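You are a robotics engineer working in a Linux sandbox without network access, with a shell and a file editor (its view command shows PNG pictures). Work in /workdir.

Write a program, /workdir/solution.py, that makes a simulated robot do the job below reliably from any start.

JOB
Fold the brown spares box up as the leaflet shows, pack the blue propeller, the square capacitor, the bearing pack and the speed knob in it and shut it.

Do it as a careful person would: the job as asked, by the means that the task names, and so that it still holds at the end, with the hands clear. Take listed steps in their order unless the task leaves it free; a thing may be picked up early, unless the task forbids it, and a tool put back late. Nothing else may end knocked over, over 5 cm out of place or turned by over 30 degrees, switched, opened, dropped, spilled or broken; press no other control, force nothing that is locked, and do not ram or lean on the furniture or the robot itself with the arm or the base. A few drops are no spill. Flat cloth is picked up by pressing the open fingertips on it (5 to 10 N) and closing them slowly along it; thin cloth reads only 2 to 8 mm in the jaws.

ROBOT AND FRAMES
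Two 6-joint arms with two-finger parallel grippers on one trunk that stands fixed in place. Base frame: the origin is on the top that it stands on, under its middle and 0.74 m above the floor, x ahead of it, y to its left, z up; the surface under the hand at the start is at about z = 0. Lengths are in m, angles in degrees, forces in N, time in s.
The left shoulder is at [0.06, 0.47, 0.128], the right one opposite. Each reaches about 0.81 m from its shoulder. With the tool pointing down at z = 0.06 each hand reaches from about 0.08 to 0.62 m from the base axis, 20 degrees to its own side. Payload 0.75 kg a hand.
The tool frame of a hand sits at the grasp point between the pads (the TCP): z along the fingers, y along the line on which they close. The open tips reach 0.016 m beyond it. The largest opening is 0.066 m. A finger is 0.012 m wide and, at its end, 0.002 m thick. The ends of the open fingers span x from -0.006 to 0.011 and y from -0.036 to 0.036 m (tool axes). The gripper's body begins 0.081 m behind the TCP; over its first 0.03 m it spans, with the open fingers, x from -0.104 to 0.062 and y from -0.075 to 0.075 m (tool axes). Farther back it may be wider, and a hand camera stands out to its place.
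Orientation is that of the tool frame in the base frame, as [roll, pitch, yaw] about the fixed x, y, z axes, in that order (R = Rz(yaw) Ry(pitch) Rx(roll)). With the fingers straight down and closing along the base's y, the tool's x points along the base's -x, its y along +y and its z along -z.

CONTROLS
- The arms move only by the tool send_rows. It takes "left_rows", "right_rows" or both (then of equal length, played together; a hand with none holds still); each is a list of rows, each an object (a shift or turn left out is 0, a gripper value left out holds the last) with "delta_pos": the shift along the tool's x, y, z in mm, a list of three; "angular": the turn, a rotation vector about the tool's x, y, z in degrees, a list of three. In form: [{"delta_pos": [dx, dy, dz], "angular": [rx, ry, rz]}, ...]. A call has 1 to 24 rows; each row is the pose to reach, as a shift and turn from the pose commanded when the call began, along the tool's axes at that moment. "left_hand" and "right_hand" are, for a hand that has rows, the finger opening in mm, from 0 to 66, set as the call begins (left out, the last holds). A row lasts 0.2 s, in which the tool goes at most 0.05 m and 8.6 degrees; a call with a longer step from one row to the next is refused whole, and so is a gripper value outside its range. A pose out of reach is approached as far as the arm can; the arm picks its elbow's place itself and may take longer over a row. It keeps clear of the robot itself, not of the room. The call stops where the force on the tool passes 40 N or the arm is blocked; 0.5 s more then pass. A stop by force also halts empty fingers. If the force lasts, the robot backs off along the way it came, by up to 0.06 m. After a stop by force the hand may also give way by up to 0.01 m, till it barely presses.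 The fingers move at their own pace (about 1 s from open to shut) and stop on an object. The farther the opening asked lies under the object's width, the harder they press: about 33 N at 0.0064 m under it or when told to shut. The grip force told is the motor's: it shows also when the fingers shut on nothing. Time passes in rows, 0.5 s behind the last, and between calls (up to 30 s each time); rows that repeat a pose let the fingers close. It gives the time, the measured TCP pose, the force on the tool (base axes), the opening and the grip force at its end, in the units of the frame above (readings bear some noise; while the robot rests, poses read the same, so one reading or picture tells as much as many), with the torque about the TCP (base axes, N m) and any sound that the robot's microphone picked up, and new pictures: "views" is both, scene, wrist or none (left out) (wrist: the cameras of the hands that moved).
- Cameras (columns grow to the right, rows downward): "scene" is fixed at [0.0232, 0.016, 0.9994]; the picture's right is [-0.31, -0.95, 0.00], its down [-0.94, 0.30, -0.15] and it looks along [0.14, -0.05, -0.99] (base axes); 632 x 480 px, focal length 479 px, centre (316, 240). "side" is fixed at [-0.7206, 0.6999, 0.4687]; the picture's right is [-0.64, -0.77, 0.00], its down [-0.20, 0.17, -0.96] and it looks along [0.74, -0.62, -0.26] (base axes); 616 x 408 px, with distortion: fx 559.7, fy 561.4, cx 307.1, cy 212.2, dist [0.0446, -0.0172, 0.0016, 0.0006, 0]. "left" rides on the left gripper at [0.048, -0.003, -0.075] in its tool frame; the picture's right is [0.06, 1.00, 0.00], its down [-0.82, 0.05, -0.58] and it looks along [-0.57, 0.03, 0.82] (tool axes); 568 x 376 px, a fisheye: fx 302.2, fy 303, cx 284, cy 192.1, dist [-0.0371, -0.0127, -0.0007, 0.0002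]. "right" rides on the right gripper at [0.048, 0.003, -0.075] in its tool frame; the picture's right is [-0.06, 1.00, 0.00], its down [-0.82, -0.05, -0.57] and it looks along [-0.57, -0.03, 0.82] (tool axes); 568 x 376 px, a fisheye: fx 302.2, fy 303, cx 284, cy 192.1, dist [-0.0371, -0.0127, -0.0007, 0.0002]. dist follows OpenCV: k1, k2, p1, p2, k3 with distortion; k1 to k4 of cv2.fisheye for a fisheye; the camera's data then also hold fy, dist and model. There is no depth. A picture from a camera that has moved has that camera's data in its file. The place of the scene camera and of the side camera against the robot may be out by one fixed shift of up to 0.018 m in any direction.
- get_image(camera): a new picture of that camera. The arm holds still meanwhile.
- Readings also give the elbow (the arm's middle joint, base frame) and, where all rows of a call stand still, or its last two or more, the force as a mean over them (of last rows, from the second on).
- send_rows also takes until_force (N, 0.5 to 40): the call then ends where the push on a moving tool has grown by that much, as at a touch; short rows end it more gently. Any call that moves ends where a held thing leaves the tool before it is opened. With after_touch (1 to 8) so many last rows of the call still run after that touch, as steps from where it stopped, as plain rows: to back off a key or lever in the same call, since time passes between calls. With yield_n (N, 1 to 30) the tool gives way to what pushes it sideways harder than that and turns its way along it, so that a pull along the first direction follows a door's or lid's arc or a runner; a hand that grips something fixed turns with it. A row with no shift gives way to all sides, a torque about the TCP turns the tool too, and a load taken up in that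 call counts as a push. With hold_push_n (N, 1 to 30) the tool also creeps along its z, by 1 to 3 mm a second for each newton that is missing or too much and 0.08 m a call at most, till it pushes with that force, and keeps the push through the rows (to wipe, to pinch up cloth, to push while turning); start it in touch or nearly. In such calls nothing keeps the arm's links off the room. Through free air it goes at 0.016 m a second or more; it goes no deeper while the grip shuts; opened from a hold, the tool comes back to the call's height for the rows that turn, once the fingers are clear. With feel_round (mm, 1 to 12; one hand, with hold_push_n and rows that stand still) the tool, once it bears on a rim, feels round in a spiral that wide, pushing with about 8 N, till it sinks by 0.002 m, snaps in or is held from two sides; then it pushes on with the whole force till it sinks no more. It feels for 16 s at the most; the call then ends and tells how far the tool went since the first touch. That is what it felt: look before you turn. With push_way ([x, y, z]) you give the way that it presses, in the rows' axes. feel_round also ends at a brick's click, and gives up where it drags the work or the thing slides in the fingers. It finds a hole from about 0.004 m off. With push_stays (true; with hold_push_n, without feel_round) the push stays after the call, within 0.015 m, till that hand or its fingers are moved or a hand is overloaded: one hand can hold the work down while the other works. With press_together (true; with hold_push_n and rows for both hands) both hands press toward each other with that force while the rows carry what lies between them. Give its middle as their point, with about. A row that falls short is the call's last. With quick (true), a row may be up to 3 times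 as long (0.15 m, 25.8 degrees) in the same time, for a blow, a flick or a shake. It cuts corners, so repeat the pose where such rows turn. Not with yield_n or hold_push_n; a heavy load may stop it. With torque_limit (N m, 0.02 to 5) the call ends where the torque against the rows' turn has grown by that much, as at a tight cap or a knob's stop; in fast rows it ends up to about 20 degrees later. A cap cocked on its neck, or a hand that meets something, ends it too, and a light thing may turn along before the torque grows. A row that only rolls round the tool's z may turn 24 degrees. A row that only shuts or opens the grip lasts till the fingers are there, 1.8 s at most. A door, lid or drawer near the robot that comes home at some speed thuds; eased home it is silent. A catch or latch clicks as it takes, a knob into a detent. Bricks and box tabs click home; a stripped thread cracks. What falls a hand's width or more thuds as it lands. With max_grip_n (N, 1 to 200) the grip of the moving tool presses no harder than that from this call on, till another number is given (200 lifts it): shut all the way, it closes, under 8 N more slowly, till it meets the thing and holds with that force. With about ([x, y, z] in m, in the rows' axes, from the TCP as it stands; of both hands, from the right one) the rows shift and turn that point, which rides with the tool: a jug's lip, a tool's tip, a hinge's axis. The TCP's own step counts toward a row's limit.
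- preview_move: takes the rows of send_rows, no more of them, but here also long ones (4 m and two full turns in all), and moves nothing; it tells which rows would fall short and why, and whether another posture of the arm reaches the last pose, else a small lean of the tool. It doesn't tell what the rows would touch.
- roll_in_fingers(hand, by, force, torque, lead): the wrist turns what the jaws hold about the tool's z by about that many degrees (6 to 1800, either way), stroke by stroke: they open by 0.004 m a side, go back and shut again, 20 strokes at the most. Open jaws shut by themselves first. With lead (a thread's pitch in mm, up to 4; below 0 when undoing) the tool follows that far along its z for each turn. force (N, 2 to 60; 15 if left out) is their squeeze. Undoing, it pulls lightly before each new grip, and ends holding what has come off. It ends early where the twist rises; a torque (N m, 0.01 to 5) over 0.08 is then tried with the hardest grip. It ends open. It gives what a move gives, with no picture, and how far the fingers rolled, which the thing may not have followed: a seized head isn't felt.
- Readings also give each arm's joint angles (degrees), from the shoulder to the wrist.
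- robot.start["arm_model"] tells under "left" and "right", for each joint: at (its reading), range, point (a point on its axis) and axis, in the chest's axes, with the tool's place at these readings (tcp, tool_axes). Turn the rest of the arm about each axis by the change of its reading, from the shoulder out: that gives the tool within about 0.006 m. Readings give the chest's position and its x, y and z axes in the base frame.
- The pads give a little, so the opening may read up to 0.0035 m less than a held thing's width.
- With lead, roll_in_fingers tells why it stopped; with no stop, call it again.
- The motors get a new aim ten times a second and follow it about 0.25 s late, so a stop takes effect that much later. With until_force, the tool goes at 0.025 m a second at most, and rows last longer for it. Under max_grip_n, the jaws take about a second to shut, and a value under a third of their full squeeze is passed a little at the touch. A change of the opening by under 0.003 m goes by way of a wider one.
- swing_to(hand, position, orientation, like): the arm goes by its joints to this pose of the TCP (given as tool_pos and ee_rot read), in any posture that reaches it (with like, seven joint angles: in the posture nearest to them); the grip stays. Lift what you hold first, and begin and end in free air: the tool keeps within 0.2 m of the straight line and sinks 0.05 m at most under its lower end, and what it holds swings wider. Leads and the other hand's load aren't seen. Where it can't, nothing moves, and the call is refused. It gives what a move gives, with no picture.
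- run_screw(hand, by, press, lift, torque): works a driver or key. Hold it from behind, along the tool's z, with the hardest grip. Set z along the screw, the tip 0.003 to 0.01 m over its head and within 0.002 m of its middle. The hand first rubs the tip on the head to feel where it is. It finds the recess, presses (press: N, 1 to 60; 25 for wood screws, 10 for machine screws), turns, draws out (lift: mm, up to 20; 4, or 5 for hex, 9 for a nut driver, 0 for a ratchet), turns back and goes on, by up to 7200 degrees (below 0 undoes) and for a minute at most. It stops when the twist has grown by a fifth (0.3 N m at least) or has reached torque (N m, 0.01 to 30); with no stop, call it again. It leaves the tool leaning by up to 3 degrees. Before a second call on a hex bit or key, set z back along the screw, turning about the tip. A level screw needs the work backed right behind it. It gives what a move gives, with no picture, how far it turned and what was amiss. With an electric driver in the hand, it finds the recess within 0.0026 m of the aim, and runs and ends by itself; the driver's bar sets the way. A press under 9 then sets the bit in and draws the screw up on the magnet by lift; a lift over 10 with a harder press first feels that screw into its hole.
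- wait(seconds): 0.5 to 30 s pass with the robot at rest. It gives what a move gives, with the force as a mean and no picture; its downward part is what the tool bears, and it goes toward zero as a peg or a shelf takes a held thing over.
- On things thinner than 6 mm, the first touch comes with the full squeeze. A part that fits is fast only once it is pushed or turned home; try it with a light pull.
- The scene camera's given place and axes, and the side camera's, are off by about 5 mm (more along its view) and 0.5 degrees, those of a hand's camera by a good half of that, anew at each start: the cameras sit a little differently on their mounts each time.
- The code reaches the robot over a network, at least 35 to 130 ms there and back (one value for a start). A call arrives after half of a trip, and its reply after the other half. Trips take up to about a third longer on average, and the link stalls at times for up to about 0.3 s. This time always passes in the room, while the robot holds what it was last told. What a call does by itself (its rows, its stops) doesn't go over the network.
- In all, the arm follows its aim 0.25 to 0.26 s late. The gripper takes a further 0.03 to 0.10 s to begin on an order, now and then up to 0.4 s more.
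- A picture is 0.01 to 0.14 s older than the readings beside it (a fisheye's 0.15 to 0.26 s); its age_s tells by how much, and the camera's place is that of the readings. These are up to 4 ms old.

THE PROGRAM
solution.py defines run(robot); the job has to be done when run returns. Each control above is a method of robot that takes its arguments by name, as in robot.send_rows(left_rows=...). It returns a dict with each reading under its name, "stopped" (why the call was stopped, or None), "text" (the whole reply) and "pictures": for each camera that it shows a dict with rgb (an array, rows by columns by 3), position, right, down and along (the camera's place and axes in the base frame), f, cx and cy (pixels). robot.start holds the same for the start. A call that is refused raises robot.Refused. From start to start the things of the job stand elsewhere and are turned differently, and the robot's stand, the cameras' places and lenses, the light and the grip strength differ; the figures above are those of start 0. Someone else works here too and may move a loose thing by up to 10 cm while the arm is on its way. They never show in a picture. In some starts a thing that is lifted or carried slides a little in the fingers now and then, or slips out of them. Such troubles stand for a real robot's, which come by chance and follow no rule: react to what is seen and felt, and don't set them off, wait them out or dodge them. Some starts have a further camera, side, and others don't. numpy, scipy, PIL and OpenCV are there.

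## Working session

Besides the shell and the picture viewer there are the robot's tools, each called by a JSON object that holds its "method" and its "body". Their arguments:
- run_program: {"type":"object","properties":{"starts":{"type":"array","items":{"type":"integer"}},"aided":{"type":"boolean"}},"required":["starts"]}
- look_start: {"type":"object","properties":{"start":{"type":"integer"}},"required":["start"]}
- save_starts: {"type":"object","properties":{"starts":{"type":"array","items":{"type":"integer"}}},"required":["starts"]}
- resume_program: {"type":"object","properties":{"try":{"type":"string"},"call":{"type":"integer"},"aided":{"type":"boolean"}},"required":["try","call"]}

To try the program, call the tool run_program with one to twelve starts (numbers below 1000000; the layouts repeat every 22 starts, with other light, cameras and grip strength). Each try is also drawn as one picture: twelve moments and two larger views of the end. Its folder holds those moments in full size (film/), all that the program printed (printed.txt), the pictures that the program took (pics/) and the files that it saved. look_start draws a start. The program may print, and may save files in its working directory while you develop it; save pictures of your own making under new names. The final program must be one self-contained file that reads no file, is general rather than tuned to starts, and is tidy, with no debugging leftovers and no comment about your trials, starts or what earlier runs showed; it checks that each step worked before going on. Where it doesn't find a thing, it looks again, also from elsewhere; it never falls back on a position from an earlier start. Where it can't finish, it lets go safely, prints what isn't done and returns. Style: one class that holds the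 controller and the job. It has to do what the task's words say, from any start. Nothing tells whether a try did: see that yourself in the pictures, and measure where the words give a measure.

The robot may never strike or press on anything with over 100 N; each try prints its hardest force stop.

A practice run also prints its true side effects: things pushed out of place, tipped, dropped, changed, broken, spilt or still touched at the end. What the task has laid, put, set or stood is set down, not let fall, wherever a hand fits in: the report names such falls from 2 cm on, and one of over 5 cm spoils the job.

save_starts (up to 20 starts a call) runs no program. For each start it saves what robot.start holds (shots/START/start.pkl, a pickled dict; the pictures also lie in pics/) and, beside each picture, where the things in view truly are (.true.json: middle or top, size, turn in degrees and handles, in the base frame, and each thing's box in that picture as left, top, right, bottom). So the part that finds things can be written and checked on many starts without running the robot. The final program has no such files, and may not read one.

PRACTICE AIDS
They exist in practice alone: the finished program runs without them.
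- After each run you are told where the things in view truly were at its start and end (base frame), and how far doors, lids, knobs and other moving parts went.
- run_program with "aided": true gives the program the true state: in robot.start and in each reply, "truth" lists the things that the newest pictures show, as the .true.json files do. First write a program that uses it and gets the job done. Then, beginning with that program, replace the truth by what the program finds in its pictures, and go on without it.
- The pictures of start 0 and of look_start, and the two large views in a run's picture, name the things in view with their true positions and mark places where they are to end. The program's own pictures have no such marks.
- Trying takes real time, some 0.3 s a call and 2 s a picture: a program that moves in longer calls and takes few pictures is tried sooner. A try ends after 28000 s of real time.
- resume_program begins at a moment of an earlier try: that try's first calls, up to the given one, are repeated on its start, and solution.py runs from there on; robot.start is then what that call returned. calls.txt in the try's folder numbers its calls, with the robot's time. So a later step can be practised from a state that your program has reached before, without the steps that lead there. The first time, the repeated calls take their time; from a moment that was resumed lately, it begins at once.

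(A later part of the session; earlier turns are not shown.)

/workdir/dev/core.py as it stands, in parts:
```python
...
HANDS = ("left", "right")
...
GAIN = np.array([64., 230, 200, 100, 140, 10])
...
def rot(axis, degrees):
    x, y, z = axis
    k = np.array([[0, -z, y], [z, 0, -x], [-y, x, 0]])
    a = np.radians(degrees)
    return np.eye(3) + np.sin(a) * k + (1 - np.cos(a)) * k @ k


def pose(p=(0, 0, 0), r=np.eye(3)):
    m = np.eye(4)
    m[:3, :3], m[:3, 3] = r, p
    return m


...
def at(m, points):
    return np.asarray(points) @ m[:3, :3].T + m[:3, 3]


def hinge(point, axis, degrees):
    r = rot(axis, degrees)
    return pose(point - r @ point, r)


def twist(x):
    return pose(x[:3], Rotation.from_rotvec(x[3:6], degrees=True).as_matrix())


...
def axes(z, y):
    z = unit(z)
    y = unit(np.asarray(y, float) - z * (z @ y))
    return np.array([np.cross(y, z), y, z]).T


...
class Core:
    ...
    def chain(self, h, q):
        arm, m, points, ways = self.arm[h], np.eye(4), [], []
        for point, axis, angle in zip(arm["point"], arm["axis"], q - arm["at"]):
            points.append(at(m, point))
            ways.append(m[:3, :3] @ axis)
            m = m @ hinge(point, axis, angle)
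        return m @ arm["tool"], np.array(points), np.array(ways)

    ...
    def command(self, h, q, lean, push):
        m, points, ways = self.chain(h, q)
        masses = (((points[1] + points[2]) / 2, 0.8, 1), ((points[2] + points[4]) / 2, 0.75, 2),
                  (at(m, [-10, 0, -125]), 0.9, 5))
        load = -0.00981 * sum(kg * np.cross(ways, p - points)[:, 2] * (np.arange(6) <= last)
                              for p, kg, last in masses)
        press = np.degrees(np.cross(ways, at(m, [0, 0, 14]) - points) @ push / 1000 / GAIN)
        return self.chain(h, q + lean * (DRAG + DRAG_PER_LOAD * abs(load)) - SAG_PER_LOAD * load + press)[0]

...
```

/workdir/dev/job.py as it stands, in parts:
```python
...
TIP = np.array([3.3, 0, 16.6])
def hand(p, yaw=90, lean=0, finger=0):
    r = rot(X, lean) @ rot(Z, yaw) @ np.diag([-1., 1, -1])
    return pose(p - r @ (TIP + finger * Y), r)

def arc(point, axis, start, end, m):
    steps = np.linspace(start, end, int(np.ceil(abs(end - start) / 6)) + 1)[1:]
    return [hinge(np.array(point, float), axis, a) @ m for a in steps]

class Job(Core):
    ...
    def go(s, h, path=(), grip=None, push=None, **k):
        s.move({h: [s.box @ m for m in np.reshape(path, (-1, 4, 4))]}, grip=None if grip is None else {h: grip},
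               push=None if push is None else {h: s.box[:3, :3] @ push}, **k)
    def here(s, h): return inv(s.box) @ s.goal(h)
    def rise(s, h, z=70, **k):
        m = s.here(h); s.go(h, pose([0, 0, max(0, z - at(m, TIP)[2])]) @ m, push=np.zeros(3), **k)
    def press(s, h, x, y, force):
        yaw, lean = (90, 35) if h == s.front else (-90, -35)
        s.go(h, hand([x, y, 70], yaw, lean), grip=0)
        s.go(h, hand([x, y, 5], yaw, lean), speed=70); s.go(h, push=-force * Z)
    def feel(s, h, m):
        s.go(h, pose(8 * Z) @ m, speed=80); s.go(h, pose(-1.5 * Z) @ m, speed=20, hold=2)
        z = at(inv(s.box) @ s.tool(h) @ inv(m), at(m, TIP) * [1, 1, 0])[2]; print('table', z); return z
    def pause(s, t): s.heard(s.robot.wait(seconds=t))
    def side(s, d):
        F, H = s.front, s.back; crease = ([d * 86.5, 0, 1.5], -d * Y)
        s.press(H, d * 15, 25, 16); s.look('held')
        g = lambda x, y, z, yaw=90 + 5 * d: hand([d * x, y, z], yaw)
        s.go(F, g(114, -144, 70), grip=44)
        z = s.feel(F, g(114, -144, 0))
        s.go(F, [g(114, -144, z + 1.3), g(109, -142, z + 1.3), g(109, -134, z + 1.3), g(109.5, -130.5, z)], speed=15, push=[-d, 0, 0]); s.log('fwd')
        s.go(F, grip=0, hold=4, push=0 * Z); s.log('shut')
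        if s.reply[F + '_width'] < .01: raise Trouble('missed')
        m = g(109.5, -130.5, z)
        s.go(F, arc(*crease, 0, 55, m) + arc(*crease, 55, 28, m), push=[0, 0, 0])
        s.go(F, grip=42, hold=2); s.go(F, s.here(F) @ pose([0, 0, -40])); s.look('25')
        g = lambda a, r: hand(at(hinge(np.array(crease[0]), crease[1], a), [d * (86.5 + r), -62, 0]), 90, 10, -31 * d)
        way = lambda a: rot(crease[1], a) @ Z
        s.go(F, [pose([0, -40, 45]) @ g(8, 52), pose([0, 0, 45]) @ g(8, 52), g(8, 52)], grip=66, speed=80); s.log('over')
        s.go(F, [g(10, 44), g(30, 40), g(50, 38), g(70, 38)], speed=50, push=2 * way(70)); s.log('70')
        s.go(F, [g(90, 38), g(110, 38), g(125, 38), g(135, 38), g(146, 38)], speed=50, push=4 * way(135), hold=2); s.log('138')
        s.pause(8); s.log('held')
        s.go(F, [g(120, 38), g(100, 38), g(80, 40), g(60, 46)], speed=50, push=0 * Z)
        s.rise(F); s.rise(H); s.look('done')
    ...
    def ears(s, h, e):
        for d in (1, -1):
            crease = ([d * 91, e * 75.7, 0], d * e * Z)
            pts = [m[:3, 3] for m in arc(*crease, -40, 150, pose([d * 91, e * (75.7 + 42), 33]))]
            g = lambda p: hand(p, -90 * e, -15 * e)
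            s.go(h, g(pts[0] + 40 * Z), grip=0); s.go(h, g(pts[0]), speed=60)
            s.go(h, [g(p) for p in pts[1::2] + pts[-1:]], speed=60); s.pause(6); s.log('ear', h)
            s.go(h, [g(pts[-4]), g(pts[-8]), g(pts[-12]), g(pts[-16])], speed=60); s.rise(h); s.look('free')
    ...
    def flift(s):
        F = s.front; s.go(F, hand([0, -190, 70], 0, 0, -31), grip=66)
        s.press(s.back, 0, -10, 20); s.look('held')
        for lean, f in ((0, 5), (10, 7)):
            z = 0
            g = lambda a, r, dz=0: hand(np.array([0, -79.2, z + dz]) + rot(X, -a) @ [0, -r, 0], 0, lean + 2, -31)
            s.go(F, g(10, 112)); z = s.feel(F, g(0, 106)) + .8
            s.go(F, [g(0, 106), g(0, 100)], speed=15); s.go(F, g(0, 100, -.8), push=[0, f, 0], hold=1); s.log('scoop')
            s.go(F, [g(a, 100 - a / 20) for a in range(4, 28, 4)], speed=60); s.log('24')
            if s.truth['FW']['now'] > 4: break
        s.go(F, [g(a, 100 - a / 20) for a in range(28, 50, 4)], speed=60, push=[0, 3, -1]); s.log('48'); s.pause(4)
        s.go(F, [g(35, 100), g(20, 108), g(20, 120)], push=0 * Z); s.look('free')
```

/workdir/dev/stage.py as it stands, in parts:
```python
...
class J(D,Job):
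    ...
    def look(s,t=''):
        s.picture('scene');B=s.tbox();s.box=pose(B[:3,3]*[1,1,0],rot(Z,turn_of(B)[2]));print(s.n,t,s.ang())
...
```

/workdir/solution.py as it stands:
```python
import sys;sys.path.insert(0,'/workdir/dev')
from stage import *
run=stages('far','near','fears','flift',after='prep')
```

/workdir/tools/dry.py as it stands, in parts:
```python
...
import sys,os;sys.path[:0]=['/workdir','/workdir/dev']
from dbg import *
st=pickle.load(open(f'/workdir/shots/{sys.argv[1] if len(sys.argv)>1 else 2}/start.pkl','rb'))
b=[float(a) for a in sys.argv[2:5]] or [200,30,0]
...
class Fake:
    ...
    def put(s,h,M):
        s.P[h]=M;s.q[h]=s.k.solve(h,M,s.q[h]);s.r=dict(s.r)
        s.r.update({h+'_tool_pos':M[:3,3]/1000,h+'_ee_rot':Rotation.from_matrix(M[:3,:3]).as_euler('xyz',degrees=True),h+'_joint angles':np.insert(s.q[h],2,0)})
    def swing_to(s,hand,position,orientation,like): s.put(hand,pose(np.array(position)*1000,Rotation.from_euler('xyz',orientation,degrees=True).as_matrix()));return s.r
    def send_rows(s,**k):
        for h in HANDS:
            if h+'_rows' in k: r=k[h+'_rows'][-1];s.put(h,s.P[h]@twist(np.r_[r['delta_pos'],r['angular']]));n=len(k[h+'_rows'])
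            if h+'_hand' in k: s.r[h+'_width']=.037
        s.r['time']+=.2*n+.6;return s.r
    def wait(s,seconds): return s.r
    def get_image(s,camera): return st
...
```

```bash
cd /workdir && tools/o | cut -c1-200
```

```text
== 025_start2
28 held box [191.2 -25.7   0. ] -2.2 t0 
table 0.00320676134768752
34 t=50 fwd r tip [ 109.4 -132.9    0.6] err [ 0.2 -5.7 -0. ] F [ -3.6 -10.6   6.7] w 43.7 box [191.3 -25.1   0. ] -2.1 t0 
37 t=52 shut r tip [ 110.1 -131.     0.8] err [ 0.9 -3.8  0.2] F [-4.5 -9.5  6.5] w 36.2 box [192. -25.   0.] -1.7 t0 
41 25 box [192.1 -24.8   0. ] -1.6 t0 RS=22
44 t=62 over r tip [106.4 -59.8   7.6] err [-0.8 -1.  -0.8] F [0.4 0.6 3.2] w 65.8 box [192.1 -24.7   0. ] -1.6 t0 RS=22
47 t=64 70 r tip [ 69.3 -58.6  35.5] err [-0.6  0.3 -2.4] F [ 5.2  7.3 -3.4] w 66.0 box [192.1 -24.8   0. ] -1.6 t0 RS=72
50 t=67 138 r tip [ 50.4 -61.6  31.9] err [25.5 -2.8  6.7] F [14.9  3.6 10.4] w 66.0 box [190.3 -24.9  -1. ] -2.1 t0 RS=96
53 t=76 held r tip [ 48.8 -61.9  30.9] err [24.  -3.   5.8] F [13.1  1.   9.8] w 66.0 box [189.3 -24.8  -1. ] -2.2 t0 RS=97
57 done box [185.5 -19.    0. ] -3.0 t0 RS=56
== DONE far at call 57
61 held box [185.7 -20.2  -1. ] -2.9 t0 RS=56
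table -0.009813636837419305
67 t=93 fwd r tip [-108.7 -136.1    0.6] err [ 0.6 -8.8  0.1] F [ -0.  -17.3  11.9] w 43.5 box [185.7 -20.2   0. ] -2.9 t0 RS=56
70 t=95 shut r tip [-110.7 -134.     0.8] err [-1.4 -6.7  0.2] F [ -1.3 -15.6  12.4] w 32.4 box [184.5 -20.6   0. ] -3.8 t0 RS=56
74 25 box [184.5 -20.2  -1. ] -3.8 t0 RS=56 LS=22
77 t=105 over r tip [-105.9  -59.7    8.6] err [ 1.3 -0.9  0.2] F [0.3 2.1 2. ] w 66.0 box [184.5 -20.2  -1. ] -3.8 t0 RS=56 LS=22
80 t=107 70 r tip [-72.8 -61.4  34.1] err [-2.9 -2.5 -3.8] F [-2.9 -0.3 -6.2] w 66.0 box [184.6 -20.2  -1. ] -3.9 t0 RS=56 LS=67
83 t=110 138 r tip [-51.6 -55.3  26.9] err [-26.7   3.5   1.7] F [-14.   -2.7  11.1] w 66.0 box [186.7 -19.6  -1. ] -3.4 t0 RS=56 LS=92
86 t=119 held r tip [-50.4 -55.1  26.4] err [-25.6   3.8   1.3] F [-13.5  -1.2   9.2] w 66.0 box [188.  -19.3  -1. ] -3.3 t0 RS=56 LS=92
90 done box [184.8 -13.9   0. ] -3.3 t0 RS=56 LS=53
== DONE near at call 90
99 t=143 ear r tip [ 70.1 -36.2  34.1] err [ 0.1  0.1 -0.3] F [-2.4 -3.5  0. ] w 0.0 box [185.1 -14.9  -1. ] -3.3 t0 RFE=145 RS=54 LS=53
102 free box [185.3 -14.9  -1. ] -3.3 t0 RFE=85 RS=54 LS=53
   TEXT 105 ['stopped in row 7 (right hand): the force on the tool passed its limit at 47 N (the readings are from after the stop); the commanded pose is now the measured one'] [-0.1, 1.9, 3.3] [0.9, 
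e "/workdir/dev/job.py", line 15, in go
    s.move({h: [s.box @ m for m in np.reshape(path, (-1, 4, 4))]}, grip=None if grip is None else {h: grip},
    ~~~~~~^^^^^^^^^^^^^^^^^^^^^^^^^^^^^^^^^^^^^^^^^^^^^^^^^^^^^^^^^^^^^^^^^^^^^^^^^^^^^^^^^^^^^^^^^^^^^^^^^^
           push=None if push is None else {h: s.box[:3, :3] @ push}, **k)
           ^^^^^^^^^^^^^^^^^^^^^^^^^^^^^^^^^^^^^^^^^^^^^^^^^^^^^^^^^^^^^^
  File "/workdir/dev/core.py", line 204, in move
    raise Trouble(self.reply["stopped"] or "a pose was out of reach")
core.Trouble: stopped in row 7 (right hand): the force on the tool passed its limit at 47 N (the readings are from after the stop); the commanded pose is now the measured one

03:06:44
```

```bash
cd /workdir && cat > dev/clear.py <<'E'
from core import *
from scipy.spatial import cKDTree
def slab(a,b,step=7):
    P=[]
    for t in np.linspace(0,1,int(abs(a[4]-b[4])/step)+2):
        x0,x1,y0,y1,z=np.array(a)*(1-t)+np.array(b)*t
        P+=[(x,y,z) for x in np.linspace(x0,x1,int((x1-x0)/step)+2) for y in np.linspace(y0,y1,int((y1-y0)/step)+2) if t in(0,1) or x in(x0,x1) or y in(y0,y1)]
    return np.array(P)
FING=np.vstack([slab((-1,7.5,0,2,16.6),(-22,20,4,24,-40)),slab((-22,20,4,24,-40),(-29,31,0,28,-62)),slab((-20,20,0,28,-62),(-20,20,0,42,-100))])
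BODY=np.vstack([slab((-25,25,-52,52,-81),(-25,25,-52,52,-150),10),slab((-104,-25,-22,22,-81),(-104,-25,-22,22,-140),10),slab((30,62,-15,15,-60),(25,62,-15,15,-110),10)])
def cloud(k,h,q,w):
    M,P,_=k.chain(h,q);f=FING+[0,w/2,0];g=at(M,np.vstack([f,f*[1,-1,1],BODY]))
    line=np.vstack([np.linspace(a,b,20) for a,b in((at(M,[0,0,-150]),P[4]),(P[4],P[2]),(P[2],P[1]))])
    return g,line,at(M,BODY)[:,2].min()
POST=np.linspace([0,0,0],[-60,0,500],60)
def gaps(k,q,w):
    (a,la,za),(b,lb,zb)=[cloud(k,h,q[h],w[h]) for h in HANDS];d=lambda p,r:cKDTree(p).query(r)[0].min()
    return min(d(a,b),d(a,lb)-35,d(b,la)-35,d(la,lb)-70),min(d(a,POST),d(b,POST),d(la,POST)-35,d(lb,POST)-35)-15,min(za,zb)
E
python3 - <<'E'
s=open('/workdir/tools/dry.py').read()
s=s.replace("from dbg import *","from dbg import *\nfrom clear import gaps")
a=s.index("    def send_rows");b=s.index("    def wait")
s=s[:a]+'''    w=dict(left=66,right=66)
    def send_rows(s,**k):
        P=dict(s.P);hs=[h for h in HANDS if h+'_rows' in k];n=len(k[hs[0]+'_rows']);G=[]
        for h in hs:
            if h+'_hand' in k: s.r[h+'_width']=.037;s.w[h]=k[h+'_hand']
        for i in list(range(n))[::-3][::-1]:
            for h in hs: r=k[h+'_rows'][i];s.put(h,P[h]@twist(np.r_[r['delta_pos'],r['angular']]))
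            G.append(gaps(s.k,s.q,s.w))
        G=np.min(G,0)
        if (G<[18,15,8]).any(): print('CLOSE arms/post/table',G,[(f.name,f.lineno) for f in traceback.extract_stack() if 'job' in f.filename and f.name!='go'],file=sys.__stdout__)
        s.r['time']+=.2*n+.6;return s.r
'''+s[b:]
open('/workdir/tools/dry.py','w').write(s)
s=open('/workdir/dev/core.py').read()
s=s.replace("@ push / 1000 / GAIN)","@ (push + Z) / 1000 / GAIN)")
open('/workdir/dev/core.py','w').write(s)
s=open('/workdir/dev/job.py').read()
s=s.replace("z + 1.3","z + 1.8").replace("s.press(H, d * 15, 25, 16)","s.press(H, d * 15, 55, 20)").replace("-62, 0]), 90, 10, -31 * d)","-45, 0]), 90, 25, -24 * d)").replace("g(8, 52)], grip=66","g(8, 52)], grip=52").replace("(90, 35) if h == s.front else (-90, -35)","(90, 42) if h == s.front else (-90, -42)").replace("m = g(109.5, -130.5, z)","m = g(109.5, -130.5, z + .5)").replace("g(109.5, -130.5, z)]","g(109.5, -130.5, z + 1)]").replace("s.go(F, grip=0, hold=4, push=0 * Z)","s.go(F, g(109.5, -130.5, z), grip=0, hold=4, push=0 * Z)").replace("g(0, 106)) + .8","g(0, 106)) + 1.5")
s+='''    def roll(s):
        F = s.front; s.rise(s.back); s.press(s.back, 0, 40, 15); s.look()
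        def wall(a, b, r):
            m = hinge(np.array([0, -79.2, 1.5]), -X, a) @ hinge(np.array([0, -127.1, 1.5]), -X, b / 2) @ hinge(np.array([0, -133.8, 1.5]), -X, b / 2)
            return at(m, [0, -133.8 - r, 0])
        s.go(F, [hand([0, -200, 40], 0, 40), hand([0, -190, 8], 0, 40)], grip=0)
        s.go(F, [hand(wall(a, 0, 30), 0, 40) for a in (6, 20, 40, 60, 75, 90)], speed=80); s.log('90'); s.pause(5)
        s.go(F, [hand(wall(a, 0, 30), 0, 40) for a in (70, 40)], speed=80); s.log('free')
        g = lambda a, b, lean, w=56, r=33: hand(wall(a, b, r), 0, lean, w / 2)
        s.go(F, g(40, 0, 30), grip=56, hold=3)
        s.go(F, [g(65, 0, 30), g(90, 0, 30)], speed=60); s.log('b0')
        for b, lean, w in ((30, 20, 56), (60, 10, 56), (90, 0, 56), (120, 0, 48), (145, 0, 34), (160, 0, 24)):
            s.go(F, [g(90, b - 12, lean, w), g(90, b, lean, w)], speed=40, grip=w); s.log(f'b{b}')
        s.go(F, hand([0, -75.8, 14], 0), speed=15, grip=0, hold=4); s.log('clamp'); s.pause(3)
        s.go(F, grip=40, hold=3); s.log('open'); s.rise(F, 90); s.rise(s.back, 90); s.look('free')
    def bears(s):
        s.go(s.back, hand([0, 180, 90], -90, -15)); s.press(s.front, 0, -15, 12); s.look(); s.ears(s.back, 1)
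    def blift(s):
        H = s.back; z = 0
        g = lambda a, r, dz=0: hand(np.array([0, 79.1, z + dz]) + rot(X, a) @ [0, r, 0], 0, -2, 31)
        s.go(H, g(15, 246), grip=66); z = s.feel(H, g(0, 242)) + 1.5
        s.go(H, [g(0, 242), g(0, 236)], speed=15); s.go(H, g(0, 236, -.8), push=[0, -4, 0], hold=1); s.log('scoop', H)
        s.go(H, [g(a, 236 - a / 10) for a in range(3, 36, 3)], speed=80); s.log('33', H); s.pause(4); s.log('held', H)
        s.go(H, [g(22, 238), g(15, 255)], push=0 * Z); s.look('free')
        g = lambda a, r: hand(np.array([0, 79.1, 0]) + rot(X, a) @ [0, r, 0], -90, -50 + a / 4)
        s.go(H, g(6, 255), grip=0); s.go(H, [g(2, 245), g(3, 225), g(20, 215), g(40, 190), g(55, 120), g(70, 60), g(80, 44), g(92, 42)], speed=100); s.log('92', H); s.pause(8)
        s.go(H, [g(70, 44), g(40, 60), g(25, 120), g(20, 220)], speed=80); s.look('free')
    def lid(s, a, b): return hinge(np.array([0, 79.1, 1.5]), X, a) @ hinge(np.array([0, 127.1, 1.5]), X, b)
    def wings(s):
        H = s.back
        for d in (1, -1):
            s.look(); a, b = s.truth['BW']['now'] or 52, s.truth['LID']['now']; L = s.lid(a, b)
            r = axes([-d, -1, 0], d * Z); m = pose([d * 97, 232, 1.5] - r @ TIP, r); crease = ([d * 81.7, 0, 1.5], -d * Y)
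            s.go(H, [L @ m @ pose([0, 0, -110]), L @ m @ pose([0, 0, -50])], grip=50); s.go(H, L @ m, speed=70); s.log('at', H)
            s.go(H, grip=0, hold=5); s.log('shut', H)
            s.go(H, L @ arc(*crease, 0, 140, m)); s.log('140', H); s.pause(8)
            s.go(H, L @ arc(*crease, 140, 85, m)); s.go(H, grip=30, hold=2); s.go(H, s.here(H) @ pose([0, 0, -110])); s.look('free')
'''
open('/workdir/dev/job.py','w').write(s)
E
tools/s "'far','near','fears','flift','roll','bears','blift','wings',after='prep'"
```

```text
CLOSE arms/post/table [  5.5 125.2  90.9] [('far', 48), ('side', 30), ('press', 22)]
CLOSE arms/post/table [  0.9 125.2  27.2] [('far', 48), ('side', 30), ('press', 23)]
CLOSE arms/post/table [ 10.3 125.2   4.7] [('far', 48), ('side', 30), ('press', 23)]
CLOSE arms/post/table [ 43.6 171.3   4.7] [('far', 48), ('side', 32)]
CLOSE arms/post/table [ 93.7 171.3   4.7] [('far', 48), ('side', 33), ('feel', 25)]
CLOSE arms/post/table [ 93.5 171.3   4.7] [('far', 48), ('side', 33), ('feel', 25)]
CLOSE arms/post/table [ 71.7 171.3   4.7] [('far', 48), ('side', 34)]
CLOSE arms/post/table [ 73.4 171.3   4.7] [('far', 48), ('side', 35)]
CLOSE arms/post/table [ 59.9 139.    4.7] [('far', 48), ('side', 38)]
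CLOSE arms/post/table [ 61.6 171.3   4.7] [('far', 48), ('side', 39)]
CLOSE arms/post/table [ 65.  171.3   4.7] [('far', 48), ('side', 39)]
CLOSE arms/post/table [ 56.8 171.3   4.7] [('far', 48), ('side', 42)]
CLOSE arms/post/table [ 54.  171.3   4.7] [('far', 48), ('side', 43)]
CLOSE arms/post/table [ 42.1 161.6   4.7] [('far', 48), ('side', 44)]
CLOSE arms/post/table [ 58.7 171.3   4.7] [('far', 48), ('side', 46)]
CLOSE arms/post/table [ 85.4 171.3   4.7] [('far', 48), ('side', 47), ('rise', 19)]
CLOSE arms/post/table [ 95.8 142.3   5.5] [('near', 49), ('side', 30), ('press', 23)]
CLOSE arms/post/table [86.4 80.   5.5] [('near', 49), ('side', 32)]
CLOSE arms/post/table [102.3  72.1   5.5] [('near', 49), ('side', 33), ('feel', 25)]
CLOSE arms/post/table [102.6  71.1   5.5] [('near', 49), ('side', 33), ('feel', 25)]
CLOSE arms/post/table [84.  66.9  5.5] [('near', 49), ('side', 34)]
CLOSE arms/post/table [85.7 65.2  5.5] [('near', 49), ('side', 35)]
CLOSE arms/post/table [67.7 97.4  5.5] [('near', 49), ('side', 38)]
CLOSE arms/post/table [ 73.7 113.7   5.5] [('near', 49), ('side', 39)]
CLOSE arms/post/table [ 70.9 141.4   5.5] [('near', 49), ('side', 39)]
CLOSE arms/post/table [79.5 42.5  5.5] [('near', 49), ('side', 42)]
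CLOSE arms/post/table [66.8 57.5  5.5] [('near', 49), ('side', 43)]
CLOSE arms/post/table [ 50.7 102.2   5.5] [('near', 49), ('side', 44)]
CLOSE arms/post/table [63.5 72.8  5.5] [('near', 49), ('side', 46)]
CLOSE arms/post/table [85.8 73.5  5.5] [('near', 49), ('side', 47), ('rise', 19)]
CLOSE arms/post/table [ 80.5 131.3  -0.2] [('flift', 62), ('press', 23)]
CLOSE arms/post/table [ 73.  131.3  -0.2] [('flift', 66)]
CLOSE arms/post/table [ 64.2 131.3  -0.2] [('flift', 66), ('feel', 25)]
CLOSE arms/post/table [ 63.6 131.3  -0.2] [('flift', 66), ('feel', 25)]
CLOSE arms/post/table [ 54.5 131.3  -0.2] [('flift', 67)]
CLOSE arms/post/table [ 51.4 131.3  -0.2] [('flift', 67)]
CLOSE arms/post/table [ 52.9 131.3  -0.2] [('flift', 68)]
CLOSE arms/post/table [ 91.5 131.3  -0.2] [('flift', 66)]
CLOSE arms/post/table [ 85.1 131.3  -0.2] [('flift', 66), ('feel', 25)]
CLOSE arms/post/table [ 84.  131.3  -0.2] [('flift', 66), ('feel', 25)]
CLOSE arms/post/table [ 75.5 131.3  -0.2] [('flift', 67)]
CLOSE arms/post/table [ 74.4 131.3  -0.2] [('flift', 67)]
CLOSE arms/post/table [ 66.1 131.3  -0.2] [('flift', 68)]
CLOSE arms/post/table [ 49.4 131.3  -0.2] [('flift', 70)]
CLOSE arms/post/table [ 99.6 131.3  -0.2] [('flift', 71)]
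CLOSE arms/post/table [ 4.1 77.6 10.1] [('bears', 88), ('ears', 56)]
CLOSE arms/post/table [ 7.9 94.1 10.1] [('bears', 88), ('ears', 57)]
           push=None if push is None else {h: s.box[:3, :3] @ push}, **k)
           ^^^^^^^^^^^^^^^^^^^^^^^^^^^^^^^^^^^^^^^^^^^^^^^^^^^^^^^^^^^^^^
  File "/workdir/dev/core.py", line 189, in move
    raise Trouble(f"the {h} hand cannot reach {m[:3, 3].round()} {new.round()}")
core.Trouble: the left hand cannot reach [353. 192. 178.] [  22.   26.   80.   47.  110. -175.]
```

```bash
cd /workdir && sed -i 's/^from clear import gaps/from clear import gaps\nGAIN*=1e4/' tools/dry.py && python3 - <<'E'
s=open('/workdir/dev/job.py').read()
s=s.replace("r = axes([-d, -1, 0], d * Z)","r = axes([-d, -1, 0], -Z)")
s=s.replace("        s.press(H, d * 15, 55, 20)","        s.go(F, hand([0, -140, 70])); s.press(H, d * 15, 55, 20)").replace("s.press(s.front, 0, -15, 12)","s.press(s.front, 0, -20, 12)").replace("hand(p, -90 * e, -15 * e)","hand(p, -90 * e, -25 * e)")
open('/workdir/dev/job.py','w').write(s)
E
tools/s "'far','near','fears','flift','roll','bears','blift','wings',after='prep'"
```

```text
CLOSE arms/post/table [15.3 81.3 21.3] [('bears', 88), ('ears', 56)]
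           push=None if push is None else {h: s.box[:3, :3] @ push}, **k)
           ^^^^^^^^^^^^^^^^^^^^^^^^^^^^^^^^^^^^^^^^^^^^^^^^^^^^^^^^^^^^^^
  File "/workdir/dev/core.py", line 189, in move
    raise Trouble(f"the {h} hand cannot reach {m[:3, 3].round()} {new.round()}")
core.Trouble: the left hand cannot reach [119. 139. 147.] [ 69.   3. 104.  17.  86. 174.]
```

```bash
cd /workdir && sed -i 's/r = axes(\[-d, -1, 0\], -Z)/r = axes([-d, -1, 0], -d * Z)/' dev/job.py; tools/s "'far','near','fears','flift','roll','bears','blift','wings',after='prep'"
```

```text
CLOSE arms/post/table [15.3 81.3 21.3] [('bears', 88), ('ears', 56)]
dry ok
```

{"method": "resume_program", "body": {"try": "022_start2", "call": 24, "aided": true}}

```text
start 2: the program ran to its end; ended at 100 s after 49 calls; force stops 0; side effects: spares box is still touched; picture: runs/026_start2/film.png
truly, at the start (base frame, m): brown spares box middle [0.233, -0.007, 0.002], turned -15.0 degrees; blue propeller middle [0.119, -0.202, 0.011], turned 91.0 degrees; brown spares box inside top [0.233, -0.006, 0.003], turned -15.0 degrees; square capacitor middle [0.235, -0.353, 0.009], turned -11.0 degrees; bearing pack middle [0.166, -0.294, 0.009], turned 126.0 degrees; speed knob middle [0.279, -0.294, 0.009], turned 113.0 degrees; brown spares box lid flap middle [0.307, 0.278, 0.002], turned to 0.0 degrees (shut 90.0, open 0.0); brown spares box inner wall middle [0.193, -0.16, 0.002], turned to -0.0 degrees (shut 90.0, open 0.0); brown spares box right front ear middle [0.313, -0.137, 0.002], turned to -0.0 degrees (shut 90.0, open 0.0); brown spares box wall top middle [0.2, -0.134, 0.002], turned to -0.0 degrees (shut 90.0, open 0.0); brown spares box front wall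 middle [0.206, -0.107, 0.002], turned to -0.0 degrees (shut 90.0, open 0.0); brown spares box lid middle [0.283, 0.188, 0.002], turned to -0.0 degrees (shut 90.0, open 0.0); brown spares box right lid wing middle [0.381, 0.165, 0.002], turned to 0.0 degrees (shut 90.0, open 0.0); brown spares box left lid wing middle [0.187, 0.216, 0.002], turned to 0.0 degrees (shut 90.0, open 0.0)
truly, at the end (base frame, m): brown spares box middle [0.189, -0.022, 0.002], turned -2.0 degrees; blue propeller middle [0.329, -0.391, 0.015], turned 89.0 degrees; brown spares box inside top [0.189, -0.021, 0.003], turned -2.0 degrees; square capacitor middle [0.298, -0.423, 0.009], turned -16.0 degrees; bearing pack middle [0.169, -0.297, 0.009], turned 127.0 degrees; speed knob middle [0.279, -0.294, 0.009], turned 113.0 degrees; brown spares box left front ear middle [0.075, -0.123, 0.002], turned to 1.2 degrees (shut 90.0, open 0.0); brown spares box back wall middle [0.193, 0.081, 0.002], turned to 0.3 degrees (shut 90.0, open 0.0); brown spares box wall top middle [0.184, -0.153, 0.002], turned to 0.1 degrees (shut 90.0, open 0.0); brown spares box front wall middle [0.185, -0.126, 0.002], turned to 0.1 degrees (shut 90.0, open 0.0); brown spares box left back ear middle [0.083, 0.084, 0.002], turned to 0.6 degrees (shut 90.0, open 0.0); brown spares box inner wall middle [0.183, -0.18, 0.002], turned to 0.0 degrees (shut 90.0, open 0.0); brown spares box right back ear middle [0.283, 0.077, 0.025], turned to -0.5 degrees (shut 90.0, open 0.0); brown spares box left side middle [0.079, -0.018, 0.002], turned to 0.4 degrees (shut 90.0, open 0.0); brown spares box right side middle [0.279, -0.026, 0.026], turned to 82.8 degrees (shut 90.0, open 0.0); brown spares box lid middle [0.197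, 0.179, 0.002], turned to -0.3 degrees (shut 90.0, open 0.0)
truly, parts that move: brown spares box lid flap turns from 90 (shut) to 0 (open) degrees: 0 at the start, 0 to 0.4 on the way, 0.4 at the end; brown spares box inner wall turns from 90 (shut) to 0 (open) degrees: -0 at the start, -0 to -0 on the way, 0 at the end; brown spares box right front ear turns from 90 (shut) to 0 (open) degrees: -0 at the start, -12.2 to 0.1 on the way, -0.5 at the end; brown spares box wall top turns from 90 (shut) to 0 (open) degrees: -0 at the start, -0 to 0.2 on the way, 0.1 at the end; brown spares box front wall turns from 90 (shut) to 0 (open) degrees: -0 at the start, -0.3 to 0.5 on the way, 0.1 at the end; brown spares box lid turns from 90 (shut) to 0 (open) degrees: -0 at the start, -0.3 to -0 on the way, -0.3 at the end; brown spares box right lid wing turns from 90 (shut) to 0 (open) degrees: 0 at the start, 0 to 0.5 on the way, 0.5 at the end; brown spares box left lid wing turns from 90 (shut) to 0 (open) degrees: 0 at the start, 0 to 0 on the way, 0 at the end
```

```bash
cd /workdir && tools/o | cut -c1-220
```

```text
== 026_start2
29 held box [191.4 -26.8   0. ] -2.1 t0 
table -0.0026543915063758083
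35 t=52 fwd r tip [ 107.7 -129.2    1.2] err [-1.5 -2.  -0.4] F [-2.4 -7.   1.6] w 44.2 box [191.4 -26.7  -1. ] -2.1 t0 
38 t=54 shut r tip [ 108.9 -129.4    0.7] err [-0.3 -2.2  0.1] F [-2.7 -7.2  3. ] w 38.2 box [191.3 -26.7  -1. ] -2.1 t0 
42 25 box [191.8 -26.5  -1. ] -1.8 t0 RS=22
45 t=64 over r tip [113.8 -41.8  10.3] err [-0.4  0.4  1.1] F [2.1 0.9 1.5] w 52.4 box [191.8 -26.5  -1. ] -1.8 t0 RS=22
48 t=66 70 r tip [ 78.6 -42.4  38.1] err [ 1.7 -0.1 -0.6] F [ 7.4  6.8 -4.6] w 52.9 box [191.7 -26.6  -1. ] -1.9 t0 RS=70
51 t=69 138 r tip [ 34.4 -41.2  30.2] err [2.6 1.  4.3] F [ 4.  -0.4  9.1] w 52.9 box [191.6 -26.7  -1. ] -1.9 t0 RFE=-7 RS=138 RBE=-7
54 t=78 held r tip [ 33.2 -41.3  28.8] err [1.4 1.  2.9] F [ 4.3 -0.4  8.5] w 52.9 box [191.5 -26.7  -1. ] -2.0 t0 RFE=-12 RS=140 RBE=-12
58 done box [190.3 -21.3   0. ] -1.6 t0 RS=83
== DONE far at call 58
63 held box [190.6 -22.2  -1. ] -1.5 t0 RS=83
table 0.02796470091806047
69 t=96 fwd r tip [-108.7 -129.8    1.5] err [ 0.5 -2.5 -0.2] F [-1.1 -5.8  0.2] w 44.1 box [190.5 -22.1  -1. ] -1.5 t0 RS=83
72 t=98 shut r tip [-109.1 -128.1    1.7] err [ 0.1 -0.8  1.1] F [-0.5 -5.4  7.2] w 36.4 box [190.5 -22.1  -1. ] -1.5 t0 RS=83
   TEXT 73 ['stopped in row 5 (right hand): the held thing left the tool; the commanded pose is now the measured one'] [-0.1, 2.9, 2.5] [1.5, 3.5, -2.0]
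^^^^^^^^^^^^^^^^^^^^^^^^^^^^^^^^^^^^^^^^^^^^^^^^^^^
  File "/workdir/dev/job.py", line 15, in go
    s.move({h: [s.box @ m for m in np.reshape(path, (-1, 4, 4))]}, grip=None if grip is None else {h: grip},
    ~~~~~~^^^^^^^^^^^^^^^^^^^^^^^^^^^^^^^^^^^^^^^^^^^^^^^^^^^^^^^^^^^^^^^^^^^^^^^^^^^^^^^^^^^^^^^^^^^^^^^^^^
           push=None if push is None else {h: s.box[:3, :3] @ push}, **k)
           ^^^^^^^^^^^^^^^^^^^^^^^^^^^^^^^^^^^^^^^^^^^^^^^^^^^^^^^^^^^^^^
  File "/workdir/dev/core.py", line 204, in move
    raise Trouble(self.reply["stopped"] or "a pose was out of reach")
core.Trouble: stopped in row 5 (right hand): the held thing left the tool; the commanded pose is now the measured one

03:10:21
```

```bash
cd /workdir && ls && wc -l dev/*.py tools/*
```

```text
dev
pics
runs
shots
solution.py
start0
tools
view
   18 dev/clear.py
  221 dev/core.py
   82 dev/ctl.py
   66 dev/dbg.py
   39 dev/flat.py
   29 dev/geo.py
  108 dev/job.py
   25 dev/stage.py
   30 tools/cal.py
   21 tools/cal2.py
   32 tools/dry.py
   10 tools/fing.py
   20 tools/fric.py
   25 tools/fric2.py
   13 tools/mont.py
    3 tools/o
   21 tools/outline.py
    6 tools/pv.py
    4 tools/s
   14 tools/v
  787 total
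```

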